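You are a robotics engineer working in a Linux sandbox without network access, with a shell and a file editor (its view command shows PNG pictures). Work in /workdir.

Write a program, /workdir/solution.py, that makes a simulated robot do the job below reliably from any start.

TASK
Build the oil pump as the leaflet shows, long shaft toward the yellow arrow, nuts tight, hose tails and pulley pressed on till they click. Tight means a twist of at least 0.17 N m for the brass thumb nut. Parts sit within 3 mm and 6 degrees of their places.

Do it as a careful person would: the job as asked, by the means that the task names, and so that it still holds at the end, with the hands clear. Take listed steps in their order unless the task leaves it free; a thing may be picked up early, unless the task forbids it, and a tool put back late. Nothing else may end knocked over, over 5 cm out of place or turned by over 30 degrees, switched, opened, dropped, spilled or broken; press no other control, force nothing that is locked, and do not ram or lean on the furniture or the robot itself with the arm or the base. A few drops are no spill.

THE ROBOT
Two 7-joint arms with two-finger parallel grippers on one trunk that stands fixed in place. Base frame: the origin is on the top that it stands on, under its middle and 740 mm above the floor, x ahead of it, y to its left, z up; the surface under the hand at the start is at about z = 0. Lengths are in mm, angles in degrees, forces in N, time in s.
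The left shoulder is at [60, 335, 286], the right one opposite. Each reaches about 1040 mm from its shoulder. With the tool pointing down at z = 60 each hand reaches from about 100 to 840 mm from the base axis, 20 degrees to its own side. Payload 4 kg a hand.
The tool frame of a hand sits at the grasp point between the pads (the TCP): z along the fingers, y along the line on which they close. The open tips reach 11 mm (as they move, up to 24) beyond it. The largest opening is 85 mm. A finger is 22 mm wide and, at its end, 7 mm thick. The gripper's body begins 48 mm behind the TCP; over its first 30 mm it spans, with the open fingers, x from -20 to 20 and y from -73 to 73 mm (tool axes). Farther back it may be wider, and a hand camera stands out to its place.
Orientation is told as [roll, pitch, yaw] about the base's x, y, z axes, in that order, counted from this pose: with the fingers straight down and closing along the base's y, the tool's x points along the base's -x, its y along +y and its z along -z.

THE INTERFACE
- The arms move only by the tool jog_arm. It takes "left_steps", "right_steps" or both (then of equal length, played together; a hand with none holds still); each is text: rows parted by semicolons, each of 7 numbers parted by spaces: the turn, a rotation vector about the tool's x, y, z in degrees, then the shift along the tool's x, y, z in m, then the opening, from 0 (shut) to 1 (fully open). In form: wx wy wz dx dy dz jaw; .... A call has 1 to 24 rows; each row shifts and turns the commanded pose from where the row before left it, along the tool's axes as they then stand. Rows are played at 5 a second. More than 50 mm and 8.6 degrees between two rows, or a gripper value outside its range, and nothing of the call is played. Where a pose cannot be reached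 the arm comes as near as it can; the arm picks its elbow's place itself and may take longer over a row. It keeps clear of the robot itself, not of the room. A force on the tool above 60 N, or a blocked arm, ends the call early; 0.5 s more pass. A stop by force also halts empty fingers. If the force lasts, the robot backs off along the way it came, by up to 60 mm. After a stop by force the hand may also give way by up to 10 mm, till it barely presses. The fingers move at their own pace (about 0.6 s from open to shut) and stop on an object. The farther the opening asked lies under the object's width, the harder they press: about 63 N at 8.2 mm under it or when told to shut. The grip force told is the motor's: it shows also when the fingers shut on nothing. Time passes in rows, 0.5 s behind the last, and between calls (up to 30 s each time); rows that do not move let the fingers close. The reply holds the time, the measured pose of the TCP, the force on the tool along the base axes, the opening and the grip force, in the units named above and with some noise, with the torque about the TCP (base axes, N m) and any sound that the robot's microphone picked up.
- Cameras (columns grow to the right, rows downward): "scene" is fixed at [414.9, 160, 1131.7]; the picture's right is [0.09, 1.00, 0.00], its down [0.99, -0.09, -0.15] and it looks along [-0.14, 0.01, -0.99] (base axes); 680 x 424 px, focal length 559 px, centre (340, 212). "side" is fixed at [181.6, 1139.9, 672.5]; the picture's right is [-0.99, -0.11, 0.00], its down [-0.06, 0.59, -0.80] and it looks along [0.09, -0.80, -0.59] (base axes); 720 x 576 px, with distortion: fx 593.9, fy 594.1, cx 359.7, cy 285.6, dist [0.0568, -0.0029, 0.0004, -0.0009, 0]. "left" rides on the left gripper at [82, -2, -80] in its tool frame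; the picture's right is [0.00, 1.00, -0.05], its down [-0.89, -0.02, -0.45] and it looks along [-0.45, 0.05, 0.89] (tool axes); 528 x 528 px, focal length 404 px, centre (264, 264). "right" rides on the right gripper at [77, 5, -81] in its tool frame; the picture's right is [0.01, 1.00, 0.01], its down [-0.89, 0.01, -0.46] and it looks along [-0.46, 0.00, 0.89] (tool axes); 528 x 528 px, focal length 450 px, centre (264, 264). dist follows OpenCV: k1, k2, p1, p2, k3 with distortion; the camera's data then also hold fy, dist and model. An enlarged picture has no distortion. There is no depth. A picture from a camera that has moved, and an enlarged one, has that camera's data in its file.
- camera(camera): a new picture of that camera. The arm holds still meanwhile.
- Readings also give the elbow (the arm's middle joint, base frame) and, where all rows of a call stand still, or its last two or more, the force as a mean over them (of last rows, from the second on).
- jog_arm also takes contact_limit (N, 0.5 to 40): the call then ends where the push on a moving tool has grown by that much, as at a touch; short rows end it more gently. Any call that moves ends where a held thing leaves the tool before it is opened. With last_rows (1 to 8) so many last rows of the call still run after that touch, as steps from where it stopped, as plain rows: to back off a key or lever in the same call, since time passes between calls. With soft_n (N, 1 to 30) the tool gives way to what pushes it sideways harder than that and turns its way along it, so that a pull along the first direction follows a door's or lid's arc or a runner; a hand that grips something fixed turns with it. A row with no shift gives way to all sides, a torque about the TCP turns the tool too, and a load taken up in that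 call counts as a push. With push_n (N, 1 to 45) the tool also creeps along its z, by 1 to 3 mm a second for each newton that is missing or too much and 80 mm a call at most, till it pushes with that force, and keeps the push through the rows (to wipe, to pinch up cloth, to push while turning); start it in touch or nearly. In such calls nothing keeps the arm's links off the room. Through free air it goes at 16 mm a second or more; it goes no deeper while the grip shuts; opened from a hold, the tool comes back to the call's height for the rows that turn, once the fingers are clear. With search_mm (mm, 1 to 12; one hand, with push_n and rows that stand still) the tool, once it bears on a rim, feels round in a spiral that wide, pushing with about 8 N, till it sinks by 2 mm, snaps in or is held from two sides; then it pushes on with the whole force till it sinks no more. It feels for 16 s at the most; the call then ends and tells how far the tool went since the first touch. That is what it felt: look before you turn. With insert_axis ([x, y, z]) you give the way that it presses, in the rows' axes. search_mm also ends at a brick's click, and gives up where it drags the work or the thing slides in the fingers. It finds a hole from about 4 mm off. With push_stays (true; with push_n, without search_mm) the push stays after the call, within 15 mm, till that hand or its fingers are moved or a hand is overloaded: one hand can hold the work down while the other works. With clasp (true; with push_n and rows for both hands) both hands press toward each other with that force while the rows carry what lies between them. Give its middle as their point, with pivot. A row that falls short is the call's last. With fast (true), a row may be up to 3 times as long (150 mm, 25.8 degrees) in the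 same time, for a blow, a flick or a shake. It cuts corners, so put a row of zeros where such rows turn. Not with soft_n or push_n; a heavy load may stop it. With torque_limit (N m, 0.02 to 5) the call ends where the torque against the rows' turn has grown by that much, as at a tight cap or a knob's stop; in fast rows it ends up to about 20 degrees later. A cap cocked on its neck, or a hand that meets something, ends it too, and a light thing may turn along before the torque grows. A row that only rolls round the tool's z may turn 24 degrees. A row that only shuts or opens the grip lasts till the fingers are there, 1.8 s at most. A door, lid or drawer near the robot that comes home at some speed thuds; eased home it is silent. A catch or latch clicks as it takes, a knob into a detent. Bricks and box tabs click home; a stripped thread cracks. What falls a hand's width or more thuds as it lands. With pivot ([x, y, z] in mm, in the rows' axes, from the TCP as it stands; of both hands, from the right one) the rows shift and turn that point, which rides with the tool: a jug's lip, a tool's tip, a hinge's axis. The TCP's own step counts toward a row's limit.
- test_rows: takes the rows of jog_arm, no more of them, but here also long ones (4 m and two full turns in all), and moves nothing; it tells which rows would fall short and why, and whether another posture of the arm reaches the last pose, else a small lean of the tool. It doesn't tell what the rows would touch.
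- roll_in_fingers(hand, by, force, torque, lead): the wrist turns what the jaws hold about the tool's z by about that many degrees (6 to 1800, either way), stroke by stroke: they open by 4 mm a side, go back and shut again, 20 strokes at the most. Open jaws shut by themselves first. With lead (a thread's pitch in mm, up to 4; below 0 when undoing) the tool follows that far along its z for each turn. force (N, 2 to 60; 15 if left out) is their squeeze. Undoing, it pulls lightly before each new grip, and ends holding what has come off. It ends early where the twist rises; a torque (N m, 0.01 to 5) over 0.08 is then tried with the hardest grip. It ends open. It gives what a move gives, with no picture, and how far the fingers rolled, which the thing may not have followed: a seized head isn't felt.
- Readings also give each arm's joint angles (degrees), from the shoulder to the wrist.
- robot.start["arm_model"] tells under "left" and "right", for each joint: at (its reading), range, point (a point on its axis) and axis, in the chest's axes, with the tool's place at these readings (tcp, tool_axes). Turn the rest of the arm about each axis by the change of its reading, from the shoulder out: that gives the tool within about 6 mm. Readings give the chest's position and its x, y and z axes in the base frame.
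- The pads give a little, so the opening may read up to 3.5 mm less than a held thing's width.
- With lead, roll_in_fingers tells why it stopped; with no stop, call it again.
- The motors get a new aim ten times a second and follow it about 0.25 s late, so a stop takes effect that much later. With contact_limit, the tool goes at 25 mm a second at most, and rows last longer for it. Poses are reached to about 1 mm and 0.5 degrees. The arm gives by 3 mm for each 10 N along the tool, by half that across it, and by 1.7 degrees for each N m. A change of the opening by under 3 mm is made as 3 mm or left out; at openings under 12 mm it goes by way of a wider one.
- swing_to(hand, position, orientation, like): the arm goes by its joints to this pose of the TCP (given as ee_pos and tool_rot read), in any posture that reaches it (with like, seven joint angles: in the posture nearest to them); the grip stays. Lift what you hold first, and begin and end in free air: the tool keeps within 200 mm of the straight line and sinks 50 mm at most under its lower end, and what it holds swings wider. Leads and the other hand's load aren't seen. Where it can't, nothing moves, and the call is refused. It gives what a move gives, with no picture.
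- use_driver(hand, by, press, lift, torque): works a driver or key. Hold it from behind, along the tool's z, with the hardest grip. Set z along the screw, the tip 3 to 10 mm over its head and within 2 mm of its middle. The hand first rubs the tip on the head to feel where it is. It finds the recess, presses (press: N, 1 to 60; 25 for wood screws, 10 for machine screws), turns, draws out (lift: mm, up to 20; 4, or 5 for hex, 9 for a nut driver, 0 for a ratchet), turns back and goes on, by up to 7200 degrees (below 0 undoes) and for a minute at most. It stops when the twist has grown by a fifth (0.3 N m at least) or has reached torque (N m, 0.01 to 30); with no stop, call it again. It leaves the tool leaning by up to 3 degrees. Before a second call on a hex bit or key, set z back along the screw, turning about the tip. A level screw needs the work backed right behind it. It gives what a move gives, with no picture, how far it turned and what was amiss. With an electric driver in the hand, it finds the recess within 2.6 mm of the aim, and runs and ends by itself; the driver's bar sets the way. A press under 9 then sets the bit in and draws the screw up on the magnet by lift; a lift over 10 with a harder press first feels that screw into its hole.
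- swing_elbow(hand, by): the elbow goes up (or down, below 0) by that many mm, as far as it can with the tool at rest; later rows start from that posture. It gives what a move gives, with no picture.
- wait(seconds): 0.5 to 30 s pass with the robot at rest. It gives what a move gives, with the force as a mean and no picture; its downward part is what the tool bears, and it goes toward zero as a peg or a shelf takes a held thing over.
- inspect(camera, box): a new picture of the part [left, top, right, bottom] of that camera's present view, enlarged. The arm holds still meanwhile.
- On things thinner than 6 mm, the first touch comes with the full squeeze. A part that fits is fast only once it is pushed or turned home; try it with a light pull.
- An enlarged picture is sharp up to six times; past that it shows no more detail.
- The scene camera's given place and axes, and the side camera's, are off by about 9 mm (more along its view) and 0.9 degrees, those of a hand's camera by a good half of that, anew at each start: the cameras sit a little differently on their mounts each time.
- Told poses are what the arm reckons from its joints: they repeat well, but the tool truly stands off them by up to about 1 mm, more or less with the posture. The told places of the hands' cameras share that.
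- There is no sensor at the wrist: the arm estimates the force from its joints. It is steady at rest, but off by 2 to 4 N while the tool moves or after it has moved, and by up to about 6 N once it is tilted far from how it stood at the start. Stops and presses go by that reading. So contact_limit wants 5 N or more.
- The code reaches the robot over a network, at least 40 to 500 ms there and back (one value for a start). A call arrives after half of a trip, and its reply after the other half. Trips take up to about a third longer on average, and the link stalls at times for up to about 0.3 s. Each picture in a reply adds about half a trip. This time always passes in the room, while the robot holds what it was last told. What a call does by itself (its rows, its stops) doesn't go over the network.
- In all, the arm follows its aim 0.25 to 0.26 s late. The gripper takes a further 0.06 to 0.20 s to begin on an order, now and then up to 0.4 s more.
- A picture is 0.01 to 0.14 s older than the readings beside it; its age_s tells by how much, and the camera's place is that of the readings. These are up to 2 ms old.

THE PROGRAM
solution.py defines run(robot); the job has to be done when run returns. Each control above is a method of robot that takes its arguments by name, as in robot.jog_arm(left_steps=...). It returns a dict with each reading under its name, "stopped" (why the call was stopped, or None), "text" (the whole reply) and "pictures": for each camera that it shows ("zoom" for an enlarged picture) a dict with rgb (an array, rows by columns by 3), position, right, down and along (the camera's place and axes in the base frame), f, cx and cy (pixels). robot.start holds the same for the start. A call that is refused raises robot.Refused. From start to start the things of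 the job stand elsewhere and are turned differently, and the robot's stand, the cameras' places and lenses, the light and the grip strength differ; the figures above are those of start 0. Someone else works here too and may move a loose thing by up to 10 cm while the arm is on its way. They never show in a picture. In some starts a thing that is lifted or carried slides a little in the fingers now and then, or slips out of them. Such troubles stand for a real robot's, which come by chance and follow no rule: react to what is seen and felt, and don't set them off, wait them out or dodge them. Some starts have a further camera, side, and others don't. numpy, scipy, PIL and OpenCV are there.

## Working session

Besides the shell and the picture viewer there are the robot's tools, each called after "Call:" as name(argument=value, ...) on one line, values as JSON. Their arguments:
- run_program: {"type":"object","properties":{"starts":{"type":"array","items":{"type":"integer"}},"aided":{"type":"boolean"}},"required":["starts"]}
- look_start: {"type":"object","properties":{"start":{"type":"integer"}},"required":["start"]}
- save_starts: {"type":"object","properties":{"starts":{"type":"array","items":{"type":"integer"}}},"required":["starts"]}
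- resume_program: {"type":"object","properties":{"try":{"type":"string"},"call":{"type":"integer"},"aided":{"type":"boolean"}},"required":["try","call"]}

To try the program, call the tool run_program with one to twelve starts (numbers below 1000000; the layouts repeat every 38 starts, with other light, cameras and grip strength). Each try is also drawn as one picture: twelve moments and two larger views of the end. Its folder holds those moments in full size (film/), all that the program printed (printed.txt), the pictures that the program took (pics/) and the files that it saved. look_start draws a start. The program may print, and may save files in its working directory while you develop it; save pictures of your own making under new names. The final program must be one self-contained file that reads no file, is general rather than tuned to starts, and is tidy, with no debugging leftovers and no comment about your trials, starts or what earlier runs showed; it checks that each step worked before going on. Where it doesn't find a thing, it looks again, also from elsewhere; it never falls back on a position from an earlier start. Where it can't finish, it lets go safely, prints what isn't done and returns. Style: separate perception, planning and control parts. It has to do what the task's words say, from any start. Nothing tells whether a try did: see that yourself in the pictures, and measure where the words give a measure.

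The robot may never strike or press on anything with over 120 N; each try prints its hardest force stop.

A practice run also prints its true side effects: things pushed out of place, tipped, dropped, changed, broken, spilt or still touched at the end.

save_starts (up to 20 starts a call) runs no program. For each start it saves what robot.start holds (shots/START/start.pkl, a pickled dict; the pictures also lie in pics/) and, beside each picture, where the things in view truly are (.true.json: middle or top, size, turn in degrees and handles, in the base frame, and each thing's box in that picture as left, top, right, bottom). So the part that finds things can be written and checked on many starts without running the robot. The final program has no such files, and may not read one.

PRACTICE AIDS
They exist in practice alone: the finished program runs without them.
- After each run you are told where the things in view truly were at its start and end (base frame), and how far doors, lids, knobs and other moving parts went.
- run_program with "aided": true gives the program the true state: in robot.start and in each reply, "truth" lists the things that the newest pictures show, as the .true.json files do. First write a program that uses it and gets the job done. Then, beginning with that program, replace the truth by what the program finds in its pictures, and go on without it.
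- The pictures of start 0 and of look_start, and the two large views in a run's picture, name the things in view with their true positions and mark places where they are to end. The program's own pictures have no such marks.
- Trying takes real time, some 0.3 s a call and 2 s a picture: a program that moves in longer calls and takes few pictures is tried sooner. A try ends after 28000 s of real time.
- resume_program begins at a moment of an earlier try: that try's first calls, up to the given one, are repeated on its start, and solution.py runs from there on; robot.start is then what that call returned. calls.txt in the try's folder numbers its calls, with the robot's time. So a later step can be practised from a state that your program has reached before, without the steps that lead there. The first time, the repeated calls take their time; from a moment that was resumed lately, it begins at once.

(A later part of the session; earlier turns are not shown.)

```bash
cd /workdir && cat src/28_measure.py src/30_detect.py src/40_kin.py src/45_path.py
```

```text
def refit(body, views, spread, reaches, others=(), about=None):
    """The body at the pose that suits the views; `spread` is its freedom in the frame `about`."""
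    about = pose(body.middle) if about is None else about
    relative = inverse(about) @ body.pose

    def arrange(change):
        moved = body.at(about @ nudge(change) @ relative)
        return [(moved, view) for view in views]

    found = arrange(fit_edges(arrange, spread, reaches, others))[0][0]
    shares, counts = np.array([edge_support(found, view, others) for view in views]).T
    found.score = float(shares @ counts / max(counts.sum(), 12))
    return found


def best(bodies):
    return max(bodies, key=lambda body: body.score)


def locate_base(view, rough, scales):
    """The pump's base in one view, from a pose that may be off by 30 mm and 12 degrees."""
    edges = EdgeField(view, rough.middle, 170, 0.6)
    guess = best(edges.slide(Body("base", rough.pose @ pose(rotation=turn(Z * yaw)), scale, shape=rough.shape), 30)
                 for yaw in range(-12, 13, 2) for scale in scales)
    return refit(guess, [view], (3, 3, 10, 1, 1, 2), (3, 2, 1.2, 0.8))


def locate_pads(view, pads):
    """The pads where they seem to be if the camera sat as told."""
    edges = EdgeField(view, pads.middle, 50, 2.5)
    sight = unit(pads.middle - view.eye)
    guesses = [edges.slide(pads.at(shifted(pads.pose, sight * depth)), 14) for depth in range(-20, 21, 4)]
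    return refit(best(guesses), [view], (4, 4, 4, 0.5, 0.5, 0.5), (1.5, 1, 0.6, 0.3))


def calibrate(views, rough, pads_view, pads, height_doubt):
    """The base, and how the hand's camera really sits, from views round the base and one of the pads."""
    sightings = [locate_base(view, rough, (0.9, 0.925, 0.95, 0.975, 1.0, 1.03)) for view in views]
    sightings.append(locate_pads(pads_view, pads))
    spread = np.r_[30, 30, height_doubt, 10, 0.04, 5, 5, 5, 0.5, 0.5, 0.5, np.full(3 * len(views), 0.15)]

    def arrange(values):
        base = Body("base", rough.pose @ pose(values[:3], turn(Z * values[3])), rough.scale + values[4])
        correction = nudge(values[5:11])
        pairs = [(base, view.seen_from(shifted(view.told @ correction, wobble)))
                 for view, wobble in zip(views, values[11:].reshape(-1, 3))]
        return pairs + [(pads, pads_view.seen_from(pads_view.told @ correction))]

    def misses(values):
        pixels = [view.project(body.world(seen.shape.edges[::20, :3]))
                  - raw.project(seen.world(seen.shape.edges[::20, :3]))
                  for (body, view), raw, seen in zip(arrange(values), views + [pads_view], sightings) if seen.score > 0.4]
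        return np.concatenate([miss.ravel() for miss in pixels] + [values / spread])

    begin = least_squares(misses, 0 * spread, x_scale=spread, loss="soft_l1", max_nfev=60).x
    values = fit_edges(arrange, spread, (1, 0.7, 0.4, 0.3), begin=begin)
    base = arrange(values)[0][0]
    base.score = min(edge_support(*pair)[0] for pair in arrange(values))
    return base, nudge(values[5:11])


def resting(body, height):
    """The body raised or lowered until it touches a level support."""
    return body.at(shifted(body.pose, Z * (height - body.skin[:, 2].min())))


def measure_loose(body, views, others, doubt=0.0):
    """A resting thing measured anew; it may be `doubt` mm from where it was thought to be."""
    if doubt:
        edges = EdgeField(views[-1], body.middle, body.reach + doubt + 4, 60 / (body.reach + 15))
        body = edges.slide(body, doubt, others)
    reaches = (4, 2.5, 1.5, 0.8, 0.4) if body.reach > 60 else (2, 1.2, 0.7, 0.4)
    if abs(body.axis[2]) > 0.999:
        return refit(body, views, (2, 2, 0.1, 0.02, 0.02, 4), reaches, others)
    about = pose(body.middle, turn_onto(Z, body.axis) @ turn(Z * heading(body.axis)))
    found = refit(body, views, (0.3, 2, 2, 4, 1, 5), reaches, others, about)
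    slip = views[-1].at_height(views[-1].project(found.middle), body.middle[2]) - found.middle
    return found.at(shifted(found.pose, slip))


def measure_held(body, view, others, tool):
    """A part in the fingers measured anew: it can slide and turn between the pads."""
    return refit(body, [view], (2, 1, 2, 0.3, 3, 3), (2.5, 1.5, 0.8, 0.4, 0.25), others, tool @ pose(15 * Z))


def measure_pump(pump, view, others):
    return refit(pump, [view], (1, 1, 0.1, 0.01, 0.01, 0.03), (1.5, 0.9, 0.5, 0.3), others, pump.pose)


def materials(view, bare):
    """Masks of the materials, told by their colours against the bench round them."""
    logs = np.log(cv2.GaussianBlur(view.rgb.astype(np.float32), (0, 0), 1.3) + 10)
    weight = bare[::8, ::8].astype(np.float32)
    bench = cv2.GaussianBlur(logs[::8, ::8] * weight[..., None], (0, 0), 10) + 1e-3 * np.median(logs[bare], axis=0)
    bench /= cv2.GaussianBlur(weight, (0, 0), 10)[..., None] + 1e-3
    logs -= cv2.resize(bench, bare.shape[::-1])
    (red, blue), light = np.moveaxis(tint(logs), -1, 0), logs[..., 1]
    masks = {"wood": (red > 0.03) & (red - blue < 0.3) & (light < -0.25),
             "green": red < -0.25,
             "black": (blue - red > 0.08) & (red > -0.3) & (light < -0.35),
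             "steel": (blue - red > 0.07) & (red > -0.27) & (light > -0.6),
             "brass": (red - blue > 0.35) | (blue < -0.15) & (red > -0.25)}
    return {name: mask & view.usable & ~bare for name, mask in masks.items()}


def lying_poses(kind, tilt):
    """The rotations in which a thing is tried at this tilt."""
    period = PARTS[kind].period if kind in PARTS else 180
    step, upright = 3 if SHAPES[kind].reach > 60 else 6, tilt % 180 == 0
    yaws = np.arange(0, (period or step) if upright else 360, step)
    rolls = (0, period / 2) if period and not upright else (0,)
    return [turn(Z * yaw) @ turn(Y * tilt) @ turn(Z * roll) for yaw in yaws for roll in rolls]


@dataclass(frozen=True)
class Family:
    """Things that look alike from afar."""
    kinds: tuple
    material: str
    size: float               # of the patch of material that gives one away
    least_share: float        # of the material in that patch
    lookalikes: tuple         # other things of that colour


FAMILIES = (
    Family(("block",), "wood", 170, 0.2, ("robot", "base")),
    Family(("cover",), "green", 110, 0.3, ("base",)),
    Family(("case",), "steel", 130, 0.18, ("robot", "base")),
    Family(("pulley",), "black", 44, 0.25, ("robot", "base", "block", "cover")),
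    Family(("long gear", "short gear"), "steel", 36, 0.15, ("robot", "bolts", "case", "cover")),
    Family(("nut", "hose tail", "bush"), "brass", 26, 0.15, ("arrow",)),
    Family(("dowel",), "steel", 9, 0.15,
           ("robot", "bolts", "case", "cover", "pulley", "long gear", "short gear", "nut", "hose tail", "bush")),
)


class Finder:
    """Finds the loose things in one view, and brings the scene up to date."""

    def __init__(self, view, bare, scene):
        self.view, self.bare, self.scene = view, bare, scene
        self.masks = materials(view, bare)
        self.density = view.pixels_per_mm(view.at_height(view.centre, scene.bench))

    def update(self):
        view, scene = self.view, self.scene
        scene.loose = [body for body in scene.loose if not self.gone(body)]
        trim = [Body(kind, scene.pump.pose, scene.pump.scale) for kind in ("arrow", "bolts")]
        for family in FAMILIES:
            kinds = [kind for kind in family.kinds if scene.lacks(kind)]
            if kinds:
                known = [body for body in trim + scene.built() + scene.bodies() if body.kind in family.lookalikes]
                known += [body for body in scene.built() if body.kind in family.kinds]
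                mask = self.masks[family.material] & ~view.cover(known, 2.5)
                for pixel in self.candidates(mask, family):
                    self.explain(pixel, kinds, mask, family)

    def box(self, mask, size):
        """The mask's area in square mm within a square of this size round each pixel."""
        side = round(size * self.density) | 1
        return cv2.boxFilter(mask.astype(np.float32), -1, (side, side), borderType=cv2.BORDER_CONSTANT) * size ** 2

    def candidates(self, mask, family):
        """Pixels in the middle of patches of the mask that have the bench, or what is known, all round them."""
        view, size = self.view, family.size
        ground = (self.bare | view.cover(self.scene.bodies(), 8)) & view.usable
        share = self.box(self.box(mask, size), size / 2) * 4 / size ** 4
        inner = self.box(view.usable, size + 24)
        surrounded = (self.box(ground, size + 70) - self.box(ground, size + 24)
                      > (0.35 if size > 50 else 0.55) * (self.box(view.usable, size + 70) - inner))
        side = round(size * self.density / 2) | 1
        highest = share == cv2.dilate(share, np.ones((side, side), np.uint8))
        share *= highest & surrounded & (inner > 0.55 * (size + 24) ** 2)
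        for _ in range(14):
            _, top, _, pixel = cv2.minMaxLoc(share)
            if top < family.least_share:
                break
            cv2.circle(share, pixel, int(0.8 * max(size, 20) * self.density), 0, -1)
            yield np.array(pixel, float)

    def shown(self, body):
        return self.view.shows(self.view.project(body.world(body.shape.surface))).mean()

    def gone(self, body):
        return self.shown(body) > 0.5 and self.bare[self.view.cover([body])].mean() > 0.4

    def explain(self, pixel, kinds, mask, family):
        """Enters the thing that lies at a pixel, if any, in the scene."""
        view, scene = self.view, self.scene
        spot = view.at_height(pixel, scene.bench) if family.size > 50 else scene.ground_along(view, pixel)
        sight = np.linspace(view.at_height(pixel, scene.bench), view.at_height(pixel, spot[2] + 90), 25)
        known = [body for body in scene.loose if body.kind in family.kinds and body.distance(sight).min() < 3]
        others = [body for body in scene.bodies() if body not in known]
        reach = max(SHAPES[kind].reach for kind in kinds)
        near = np.linalg.norm(view.pixels() - pixel, axis=-1) < 1.2 * reach * view.pixels_per_mm(spot)
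        mask = mask & near & ~view.cover([body for body in others if body.kind in family.kinds], 1)
        options, mirrors = [], family.material == "steel"

        def consider(guess, doubt, bonus):
            body = measure_loose(guess, [view], others, doubt)
            merit = self.merit(body, mask, mirrors, others)
            if merit:
                options.append((merit + bonus, body))

        for body in known:
            if body.kind in kinds:
                consider(body, 6, 0.05 + body.lead)
        leeway = 12 + reach / (2 if reach > 100 else 6)
        edges = EdgeField(view if mirrors else view.marked(mask), spot, 1.4 * reach + leeway,
                          1.1 if reach < 60 else 40 / reach)
        for tilts, bonus in ((USUAL_TILTS, 0.05), (ODD_TILTS, 0.0)):
            if tilts is ODD_TILTS and (kinds == ["dowel"] and "dowel" not in scene.upset
                                       or any(merit > 1.45 for merit, _ in options)):
                break
            for kind, tilt in [(kind, tilt) for kind in kinds for tilt in tilts.get(kind, ())]:
                guess = best(edges.slide(self.laid(kind, rotation, pixel, spot), leeway, others)
                             for rotation in lying_poses(kind, tilt))
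                consider(guess, 0, bonus)
        if options:
            merit, found = max(options, key=lambda option: option[0])
            rivals = [rival for rival, body in options if body.kind != found.kind]
            found.lead = min(0.2, merit - max(rivals, default=0))
            if self.shown(found) > (0.6 if family.size > 50 else 0.8):
                scene.loose = [body for body in scene.loose if body not in known] + [found]

    def laid(self, kind, rotation, pixel, spot):
        """A thing that rests at the spot's height and has its middle on the pixel's line of sight."""
        body = Body(kind, pose(spot, rotation), self.scene.pump.scale)
        in_block = kind == "dowel" and rotation[2, 2] > 0.99 and 12 < spot[2] - self.scene.bench < 24
        body = resting(body, spot[2] - BLOCK_SOCKET * body.scale * in_block)
        return body.at(shifted(body.pose, self.view.at_height(pixel, body.middle[2]) - body.middle))

    def merit(self, body, mask, mirrors, others):
        """How well a body explains the edges and a patch of its material; 0 if it is not to be believed."""
        view = self.view
        patch = view.cover([body]) & view.usable
        ring = view.cover([body], 22) & ~view.cover([body], 10) & view.usable
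        if self.shown(body) < 0.3 or not ring.any():
            return 0.0
        filled, explained = mask[patch].mean(), mask[patch].sum() / max(mask.sum(), 1)
        ground = (self.bare | view.cover(others, 8))[ring].mean()
        body.trace = (explained, filled, self.bare[patch].mean(), ground)
        if (body.score < (0.42 if mirrors else max(0.33, 0.95 - filled)) or filled < 0.1 or explained < 0.5
                or self.bare[patch].mean() > 0.35 or ground < 0.5
                or min(other.distance(body.middle[None])[0] for other in others) < 0.5):
            return 0.0
        return body.score + explained * (1.0 if mirrors else filled)


# ======================================================================================
# Planning
# ======================================================================================

COLUMN, UPPER_ARM = 9, 17      # an arm's spheres up to these cover its column, and its upper arm and elbow


class Kinematics:
    """One arm's chain: roll and pitch joints by turns, straight up when all read zero."""

    def __init__(self, start, hand):
        model = start["arm_model"][hand]
        chest = pose(start["chest position"], np.array(start["chest axes"], float).T)
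        points = apply(chest, model["point"])
        axes = unit(np.array(model["axis"], float) @ chest[:3, :3].T)
        undo = np.eye(4)
        self.points, self.axes = np.zeros((7, 3)), np.zeros((7, 3))
        for k, reading in enumerate(model["at"]):
            self.points[k], self.axes[k] = apply(undo, points[k]), undo[:3, :3] @ axes[k]
            undo = undo @ self._about(points[k], axes[k], -reading)
        self.tool = undo @ chest @ pose(model["tcp"], np.array(model["tool_axes"], float).T)
        self.limits = np.array(model["range"], float)
        self.signs = np.sign([axis[1 if k % 2 else 2] for k, axis in enumerate(self.axes)])
        self.shoulder = np.array([*self.points[0, :2], self.points[1, 2]])
        self.upper, self.fore = np.diff(self.points[[1, 3, 5], 2])
        self.hand = self.tool[2, 3] - self.points[5, 2]
        self.sideways = self.points[5, 1] - self.points[0, 1]

    @staticmethod
    def _about(point, axis, angle):
        rotation = turn(axis * angle)
        return pose(point - rotation @ point, rotation)

    def forward(self, joints):
        """The tool's pose, and a point on each joint's axis, and the axes."""
        frame, points, axes = np.eye(4), [], []
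        for point, axis, angle in zip(self.points, self.axes, joints):
            points.append(apply(frame, point))
            axes.append(frame[:3, :3] @ axis)
            frame = frame @ self._about(point, axis, angle)
        return frame @ self.tool, np.array(points), np.array(axes)

    def posture(self, tool):
        """Joint angles with the elbow up for a tool pose; the stretched arm's if it is too far."""
        wrist = tool[:3, 3] - self.hand * tool[:3, 2] - self.shoulder
        out = np.sqrt(max(wrist[0] ** 2 + wrist[1] ** 2 - self.sideways ** 2, 1.0))
        swing = heading(wrist) - np.degrees(np.arctan2(self.sideways, out))
        cosine = (out ** 2 + wrist[2] ** 2 - self.upper ** 2 - self.fore ** 2) / (2 * self.upper * self.fore)
        bend = np.arccos(np.clip(cosine, -1, 1))
        lean = np.arctan2(out, wrist[2]) - np.arctan2(self.fore * np.sin(bend), self.upper + self.fore * np.cos(bend))
        forearm = turn(Z * swing) @ turn(Y * np.degrees(lean + bend))
        rest = forearm.T @ tool[:3, :3] @ self.tool[:3, :3].T
        roll, pitch = heading(rest[:, 2]), np.degrees(np.arccos(np.clip(rest[2, 2], -1, 1)))
        spin = heading([-rest[2, 0], rest[2, 1]])
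        if abs(roll) > 125:
            roll, pitch, spin = roll + 180, -pitch, spin + 180
        return wrap(self.signs * np.array([swing, np.degrees(lean), 0, np.degrees(bend), roll, pitch, spin]))

    def margin(self, joints):
        """Degrees to spare at the tightest joint; the rolls need room for the elbow's drift."""
        below = joints - self.limits[:, 0] - (10, 5, 10, 16, 20, 6, 22)
        above = self.limits[:, 1] - joints - (10, 5, 10, 4, 20, 6, 22)
        return min(below.min(), above.min())

    def trespass(self, tool):
        """How near the hand and the forearm come to the axis of the other arm's column."""
        wrist = apply(tool, (0, 0, -self.hand))
        points = np.vstack([np.linspace(self.shoulder, wrist, 9), apply(tool, [(40, 0, -100), (0, 0, -45)])])
        return np.linalg.norm((points - self.shoulder * (1, -1, 1))[:, :2], axis=1).min()

    def follow(self, joints, tools):
        """The postures that the least joint motion gives along a path of tool poses."""
        postures = []
        for goal in tools:
            for _ in range(2):
                tool, points, axes = self.forward(joints)
                jacobian = np.vstack([np.cross(axes, tool[:3, 3] - points).T / 1000, axes.T])
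                error = np.r_[(goal[:3, 3] - tool[:3, 3]) / 1000,
                              np.radians(turn_vector(goal[:3, :3] @ tool[:3, :3].T))]
                step = jacobian.T @ np.linalg.solve(jacobian @ jacobian.T + 1e-5 * np.eye(6), error)
                joints = joints + np.degrees(step)
            postures.append(joints)
        return postures

    def keeps_elbow_up(self, joints, tools):
        postures = np.array(self.follow(joints, tools))
        inside = (postures > self.limits[:, 0] + 3) & (postures < self.limits[:, 1] - 3)
        return inside.all() and abs(postures[:, 2]).max() < 40 and abs(postures[-1, 2]) < 25

    def spheres(self, joints):
        """Centres and radii of spheres that cover the arm from its foot to the fingertips."""
        tool, points, _ = self.forward(joints)
        corners = [self.shoulder * (1, 1, 0), self.shoulder, points[3], points[5], apply(tool, (0, 0, -150))]
        links = [np.linspace(a, b, n, endpoint=False) for a, b, n in zip(corners, corners[1:], (6, 8, 6, 3))]
        hand = apply(tool, [(20, 0, -150), (70, 0, -100), (0, 0, -90), (0, 0, -45), (0, 0, 0)])
        return np.vstack(links + [hand]), np.r_[np.full(23, 52.0), 65, 32, 72, 72, 50]


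ROW_MM, ROW_DEGREES = 46.0, 8.4


def straight(a, b, step=ROW_MM):
    """Poses from a (left out) to b, one for each row."""
    distance, angle = gap(a, b)
    count = max(1, int(np.ceil(max(distance / step, angle / ROW_DEGREES))))
    return [blend(a, b, k / count) for k in range(1, count + 1)]


def paced(poses):
    """Resamples a dense path into rows, with a short last one to settle on."""
    cost = np.cumsum([0] + [max(d / ROW_MM, a / ROW_DEGREES) + 1e-6
                            for d, a in map(gap, poses, poses[1:])])
    ease = min(0.3, cost[-1] / 2)
    marks = np.r_[np.linspace(0, cost[-1] - ease, int(np.ceil(cost[-1] - ease)) + 1)[1:], cost[-1]]
    places = np.interp(marks, cost, np.arange(len(poses)))
    steps = np.minimum(places.astype(int), len(poses) - 2)
    return [blend(poses[k], poses[k + 1], place - k) for k, place in zip(steps, places)]


def raised(tool, height):
    return shifted(tool, Z * max(0.0, height - tool[2, 3]))


def transit(kinematics, joints, start, goal, height, tuck=0.0):
    """A path that rises to `height`, swings round the shoulder with the elbow up, and sinks onto the goal.

    Halfway it is drawn toward the shoulder by the share `tuck` of its reach beyond the folded arm's.
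    """
    first, last = raised(start, height), raised(goal, height)
    begin, end = kinematics.posture(first), kinematics.posture(last)
    if begin[5] * joints[5] < 0:
        begin = begin * (1, 1, 1, 1, 1, -1, 1) + (0, 0, 0, 0, 180, 0, 180)
    begin = joints + wrap(begin - joints)
    offsets = [inverse(kinematics.forward(q)[0]) @ p for q, p in ((begin, first), (end, last))]
    middle = []
    for share in np.linspace(0, 1, 3 + int(np.abs(end - begin).max() / 8)):
        tool = kinematics.forward(begin + share * (end - begin))[0] @ blend(*offsets, share)
        line = first[2, 3] + share * (last[2, 3] - first[2, 3])
        outward = (tool[:3, 3] - kinematics.shoulder) * (1, 1, 0)
        inward = tuck * np.sin(np.pi * share) * max(0.0, np.linalg.norm(outward) - 290)
        middle.append(shifted(raised(tool, line), -inward * unit(outward)))
    return paced([start] + middle + [goal])


def swing_stages(kinematics, joints, path, height):
    """Poses along a path, so close that swings from one to the next stay near it."""
    tools = [raised(tool, height) for tool in path]
    points = np.array([tool[:3, 3] for tool in tools])
    for count in range(1, 6):
        stages = [tools[max(0, len(tools) * k // count - 1)] for k in range(1, count + 1)]
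        pairs = list(itertools.pairwise([joints] + [kinematics.posture(stage) for stage in stages]))
        halfway = [kinematics.forward((a + b) / 2)[0][:3, 3] for a, b in pairs]
        strays = [np.linalg.norm(points - point, axis=1).min() for point in halfway]
        if max(abs(a[0] - b[0]) for a, b in pairs) < 90 and max(strays[count > 1:]) < 40:
            break
    return stages
```

```bash
cd /workdir && cat src/50_plan.py
```

```text
class Scene:
    """What is known of the bench: the pump as built so far, the loose parts and the rest."""

    def __init__(self, pump, shoulders):
        self.pump = pump
        self.mast = mast()
        self.fixed = self.mast + [column(shoulder) for shoulder in shoulders]
        self.relief = Relief(pump.middle)
        self.loose = []
        self.upset = set()    # kinds of which one may have fallen over
        self.fitted = {}      # (kind, place): pose in the pump's nominal frame

    @property
    def bench(self):
        return self.pump.world((0, 0, -BASE_HEIGHT))[2]

    def anchor(self, frame):
        """Puts the pump at this pose, and what lies on the bench at the height that goes with it."""
        for body in self.loose:
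            body.pose = shifted(body.pose, Z * (frame[2, 3] - self.pump.pose[2, 3]))
        self.pump = self.pump.at(frame)

    def bodies(self, but=None):
        return [body for body in [self.pump] + self.fixed + self.loose if body is not but]

    def seat(self, kind, place, height=None, yaw=0.0):
        """A part at its place in the pump, seated or with its underside at another nominal height."""
        height = PARTS[kind].home if height is None else height
        rotation = self.pump.pose[:3, :3] @ turn(Z * yaw)
        return Body(kind, pose(self.pump.world((*place, height)), rotation), self.pump.scale)

    def built(self):
        return [self.seat(kind, place, yaw=heading(frame[:, 0])) for (kind, place), frame in self.fitted.items()]

    def lacks(self, kind):
        """How many things of a kind are still about on the bench."""
        return 1 if kind == "block" else sum((kind, place) not in self.fitted for place in PARTS[kind].places)

    def ground_along(self, view, pixel):
        """Where a small thing seen at this pixel rests: on the pump, the block or the bench."""
        carriers = [self.pump] + [body for body in self.loose if body.kind == "block"]
        for height in (COVER_TOP + BASE_HEIGHT, CASE_TOP + BASE_HEIGHT, BASE_HEIGHT, BLOCK_HEIGHT, PLATE_HEIGHT):
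            z = self.bench + height * self.pump.scale
            probes = view.at_height(pixel, z + 10) - np.outer((11, 8.5), Z)
            if any(under < 0 < over for under, over in (body.distance(probes) for body in carriers)):
                return view.at_height(pixel, z)
        return view.at_height(pixel, self.bench)

    def build_in(self, kind, place, body):
        yaw = heading(body.pose[:, 0]) - heading(self.pump.pose[:, 0])
        self.fitted[kind, place] = pose((*place, PARTS[kind].home), turn(Z * yaw))
        shape = base_shape()
        for (name, _), frame in self.fitted.items():
            shape.include(SHAPES[name], frame)
        self.pump = Body("base", self.pump.pose, self.pump.scale, shape=shape)

    def clearance(self, tool, opening, but=None, enough=12.0):
        """The room round the hand at this pose, up to `enough`."""
        hand = gripper(tool, opening)
        points = hand.world(hand.shape.surface)
        spare = np.where(hand.shape.surface[:, 2] < -40, 0, enough + 2)
        room = min(enough, (points[:, 2] - self.bench + spare).min())
        for body in self.bodies(but):
            if room > 0 and hand.distance(body.middle[None])[0] < body.reach + room:
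                room = min(room, hand.clearance(body))
        return room

    def crowding(self, kinematics, joints):
        """By how many mm an arm in this posture comes too near the leaflet, the walls and the like."""
        centres, radii = kinematics.spheres(joints)
        room = [self.relief.room(centres - Z * self.bench)] + [body.distance(centres) for body in self.mast]
        lack = radii + 15 - np.min(room, axis=0)
        return max(0.0, lack[UPPER_ARM:].max(), lack[COLUMN:UPPER_ARM].max() / 4)


def arm_gap(spheres, other_spheres):
    (centres, radii), (other_centres, other_radii) = spheres, other_spheres
    return (np.linalg.norm(centres[:, None] - other_centres, axis=-1) - radii[:, None] - other_radii).min()


@dataclass
class Route:
    goal: np.ndarray
    height: float
    tuck: float
    spheres: tuple            # what the arm sweeps on the way
    cost: float


def plan_route(scene, arm, goal, lowest):
    """The lowest route to a goal that keeps clear of what is tall."""
    chosen = None
    for rise, tuck in itertools.product(range(0, 301, 75), (0.0, 0.5, 0.9)):
        cost = rise / 15 + 8 * tuck
        if chosen is None or cost < chosen.cost and (rise == 0 or lowest + rise < 480):
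            path = transit(arm.kinematics, arm.joints, arm.pose, goal, lowest + rise, tuck)
            postures = [arm.kinematics.posture(tool) for tool in path]
            cost += sum(scene.crowding(arm.kinematics, joints) ** 2 for joints in postures) / 60
            cost += sum(max(0.0, 170 - arm.kinematics.trespass(tool)) ** 2 for tool in path) / 60
            if chosen is None or cost < chosen.cost:
                chosen = Route(goal, lowest + rise, tuck, swept_spheres(arm.kinematics, postures), cost)
    return chosen


def swept_spheres(kinematics, postures):
    spheres = [kinematics.spheres(joints) for joints in postures]
    return (np.vstack([centres[COLUMN:] for centres, _ in spheres]),
            np.concatenate([radii[COLUMN:] for _, radii in spheres]))


def plan_parking(scene, arm, busy):
    """A route for an idle arm to a place that is clear of the room, of the pump and of the spheres `busy`."""
    kinematics, options = arm.kinematics, []
    for azimuth, radius, spin in itertools.product(range(-135, 136, 15), (290, 380), (-80, 0, 80)):
        place = kinematics.shoulder * (1, 1, 0) + level(azimuth) * radius + Z * 370
        tool = pose(place, turn(Z * (azimuth + 180 + spin)) @ TOOL_DOWN)
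        joints = kinematics.posture(tool)
        room = arm_gap(swept_spheres(kinematics, [joints]), busy)
        away = np.linalg.norm((place - scene.pump.middle)[:2])
        options.append((3 * scene.crowding(kinematics, joints) + 6 * max(0.0, 60 - room) - 0.15 * min(room, 250)
                        - 0.05 * min(away, 400) - 0.03 * min(kinematics.trespass(tool), 800)
                        + abs(joints - arm.joints).max() / 15, tool))
    return plan_route(scene, arm, min(options, key=lambda option: option[0])[1], scene.bench + 225)


def plan_vantage(scene, arm, target, distance, points, weights):
    """(merit, tool pose) of the arm's best place for seeing weighted points round a target."""
    leans = [turn(level(angle) * tilt) for tilt in (20, 38) for angle in range(0, 360, 45)]
    chosen = (-np.inf, None)
    for lean, yaw in itertools.product([np.eye(3)] + leans, range(0, 360, 30)):
        rotation = lean @ turn(Z * yaw) @ TOOL_DOWN
        lens = arm.lens.seen_from(pose(target - distance * rotation[:, 2], rotation @ turn(X * -6)))
        tool = lens.pose @ inverse(arm.mount)
        joints = arm.kinematics.posture(tool)
        if arm.kinematics.margin(joints) < 3 or tool[2, 3] < scene.bench + 150:
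            continue
        steep = unit(lens.eye - points)[:, 2] ** 2
        merit = (100 * (weights * steep) @ lens.shows(lens.project(points), 35) / weights.sum()
                 - arm.reluctance(tool) - angle_between(tool[:3, 2], -Z) / 20 - trespass_cost(arm.kinematics, tool))
        if merit > chosen[0]:
            merit -= 2 * scene.crowding(arm.kinematics, joints)
        if merit > chosen[0] and scene.clearance(tool, WIDEST, enough=40.0) > 39:
            chosen = (merit, tool)
    return chosen


def calibration_poses(scene, kinematics):
    """Tool poses that show the pump's base from three sides."""
    centre = scene.pump.pose[:3, 3]
    azimuth, poses = heading(centre - kinematics.shoulder), []
    for spin, distance in ((-105, 140), (0, 190), (105, 140)):
        rotations = [turn(level(azimuth + 90) * lean) @ turn(Z * (azimuth + 180 + spin)) @ TOOL_DOWN
                     for lean in range(-40, 41, 5)]
        poses.append(min((pose(centre - distance * rotation[:, 2], rotation) for rotation in rotations),
                         key=lambda tool: reach_cost(kinematics, tool)
                         + scene.crowding(kinematics, kinematics.posture(tool))))
    return poses


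def touch_pose(scene, kinematics, opening):
    """The tool pose at which the fingertips lie on a free spot of the base's top face, or None."""
    azimuth, options = heading(scene.pump.middle - kinematics.shoulder), []
    for y, lean in itertools.product((-24, 24), range(-40, 41, 5)):
        rotation = turn(Z * (azimuth + 180)) @ TOOL_DOWN @ turn(Y * lean)
        tip = rotation[:, 2] * fingertip(opening) * (1, 1, 0) - Z * pad_reach(-rotation[2], fingertip(opening))
        tool = pose(scene.pump.world((0, y, 0)) - tip, rotation)
        options.append((reach_cost(kinematics, tool) + room_cost(scene.clearance(shifted(tool, 8 * Z), opening) - 3), tool))
    cost, tool = min(options, key=lambda option: option[0])
    return tool if np.isfinite(cost) else None


@dataclass
class Grasp:
    hand: str
    tool: np.ndarray          # the tool's pose when it grips
    width: float
    opening: float = WIDEST
    cost: float = 0.0
    goal: Body = None         # the part where this grasp can put it


def pad_reach(direction, tip):
    """How far a pad reaches from the TCP along a direction in the tool's frame."""
    return (PAD_HALF - PAD_CORNER) * abs(direction[0]) + (tip - PAD_CORNER) * direction[2] + PAD_CORNER


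def pinch_pose(body, pinch, rotation, support):
    """The tool pose with this rotation that gets most of the pads on the pinch, and how many mm that is."""
    tip, point = fingertip(pinch.width * body.scale), body.world(pinch.point)
    x, depth = np.meshgrid(np.arange(-9, 9.1, 0.5), np.arange(2, 12, 0.25))
    spots = np.stack([x, 0 * x, tip - depth], -1)
    purchase = np.minimum(PAD_HALF - abs(x), depth) + 0.02 * (depth - abs(x))
    limits = [(-Z, point[2] - support - 1.2)]
    if body.axis @ rotation[:, 2] < 0.1:
        limits.append((-body.axis, (pinch.point[2] - pinch.floor) * body.scale))
    for direction, room in limits:
        direction = direction @ rotation
        purchase[pad_reach(direction, tip) - spots @ direction > room] = 0
    spot = np.unravel_index(purchase.argmax(), purchase.shape)
    return pose(point - rotation @ spots[spot], rotation), purchase[spot]


def pinch_poses(body):
    """(tool pose, width, cost) of the ways to take a loose part."""
    support = body.skin[:, 2].min()
    for pinch in PARTS[body.kind].pinches:
        if pinch.across:
            closings = [side * body.pose[:3, :3] @ pinch.across for side in (1, -1)]
        elif abs(body.axis[2]) > 0.98:
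            closings = unit(np.cross(body.axis, level(np.arange(0, 360, 15))))
        else:
            closings = [side * unit(np.cross(body.axis, Z)) for side in (1, -1)]
        for closing in closings:
            across = unit(np.cross(closing, -Z))
            upright = np.column_stack([across, closing, np.cross(across, closing)])
            lean = np.degrees(np.arctan2(-body.axis @ across, -body.axis @ upright[:, 2]))
            for tilt in np.arange(-60, 61, 15) + wrap(lean, 15):
                if abs(tilt) < pinch.most_tilt + 1:
                    tool, purchase = pinch_pose(body, pinch, upright @ turn(Y * tilt), support)
                    if purchase > 2.4:
                        yield tool, pinch.width * body.scale, 3 * max(0.0, 6 - purchase)


def reach_cost(kinematics, tool):
    """How awkward a tool pose, and the way down to it, is for an arm."""
    margin = min(kinematics.margin(kinematics.posture(shifted(tool, offset)))
                 for offset in (0 * Z, 90 * Z, -50 * tool[:3, 2]))
    if margin < 0:
        return np.inf
    tilt = angle_between(tool[:3, 2], -Z)
    return 0.5 * max(0.0, 25 - margin) + tilt / 3 + tilt ** 2 / 150 + trespass_cost(kinematics, tool)


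def trespass_cost(kinematics, tool):
    distance = kinematics.trespass(tool)
    return np.inf if distance < 150 else max(0.0, 300 - distance) / 10


def room_cost(room):
    return np.inf if room < 0.5 else 40 / room


def turned_goals(goal, held, tool):
    """The goal in each of its equivalent turns."""
    if PARTS[goal.kind].period >= 180:
        yaws = np.arange(0, 360, PARTS[goal.kind].period)
    else:
        yaws = np.arange(0, 360, 15) - heading((goal.pose @ inverse(held.pose) @ tool)[:, 1])
    return [goal.at(pose(goal.pose[:3, 3], turn(Z * yaw) @ goal.pose[:3, :3])) for yaw in yaws]


def plan_grasp(scene, arms, body, goals, in_line=False):
    """The best grasp with which one hand can take the body and put it at one of the goals, or None."""
    known = {}

    def goal_cost(arm, tool, width):
        key = (arm.hand, *np.rint(tool[:3, 3] / 2), *np.rint(tool[:3, :3].ravel() * 20))
        if key not in known:
            known[key] = reach_cost(arm.kinematics, tool) + abs(arm.kinematics.posture(tool)[6]) / 40
            if np.isfinite(known[key]):
                known[key] += room_cost(scene.clearance(shifted(tool, 4 * Z), width + 8, body, 4.0))
        return known[key]

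    options = [Grasp(arm.hand, tool, width, cost=cost + reach_cost(arm.kinematics, tool) + arm.reluctance(tool))
               for tool, width, cost in pinch_poses(body) for arm in arms.values()
               if not in_line or angle_between(tool[:3, 2], -body.axis) < 2]
    chosen = Grasp("", pose(), 0, cost=np.inf)
    for grasp in sorted(options, key=lambda option: option.cost):
        if grasp.cost + room_cost(12) + room_cost(4) >= chosen.cost:
            break
        rooms = []
        for slack, dearer in ((7, 0), (4, 3), (2, 12)):
            opening = min(WIDEST, grasp.width + 2 * slack)
            swept = grasp.tool @ pose(Z * (fingertip(grasp.width) - fingertip(opening)))
            rooms.append((room_cost(scene.clearance(swept, opening, body)) + dearer, opening))
            if rooms[0][0] < room_cost(6):
                break
        extra, grasp.opening = min(rooms)
        if grasp.cost + extra >= chosen.cost:
            continue
        hold = inverse(body.pose) @ grasp.tool
        ends = [turned for goal in goals for turned in turned_goals(goal, body, grasp.tool)]
        costs = [goal_cost(arms[grasp.hand], end.pose @ hold, grasp.width) for end in ends]
        grasp.cost, grasp.goal = grasp.cost + extra + min(costs), ends[int(np.argmin(costs))]
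        chosen = min(chosen, grasp, key=lambda option: option.cost)
    return chosen if np.isfinite(chosen.cost) else None
```

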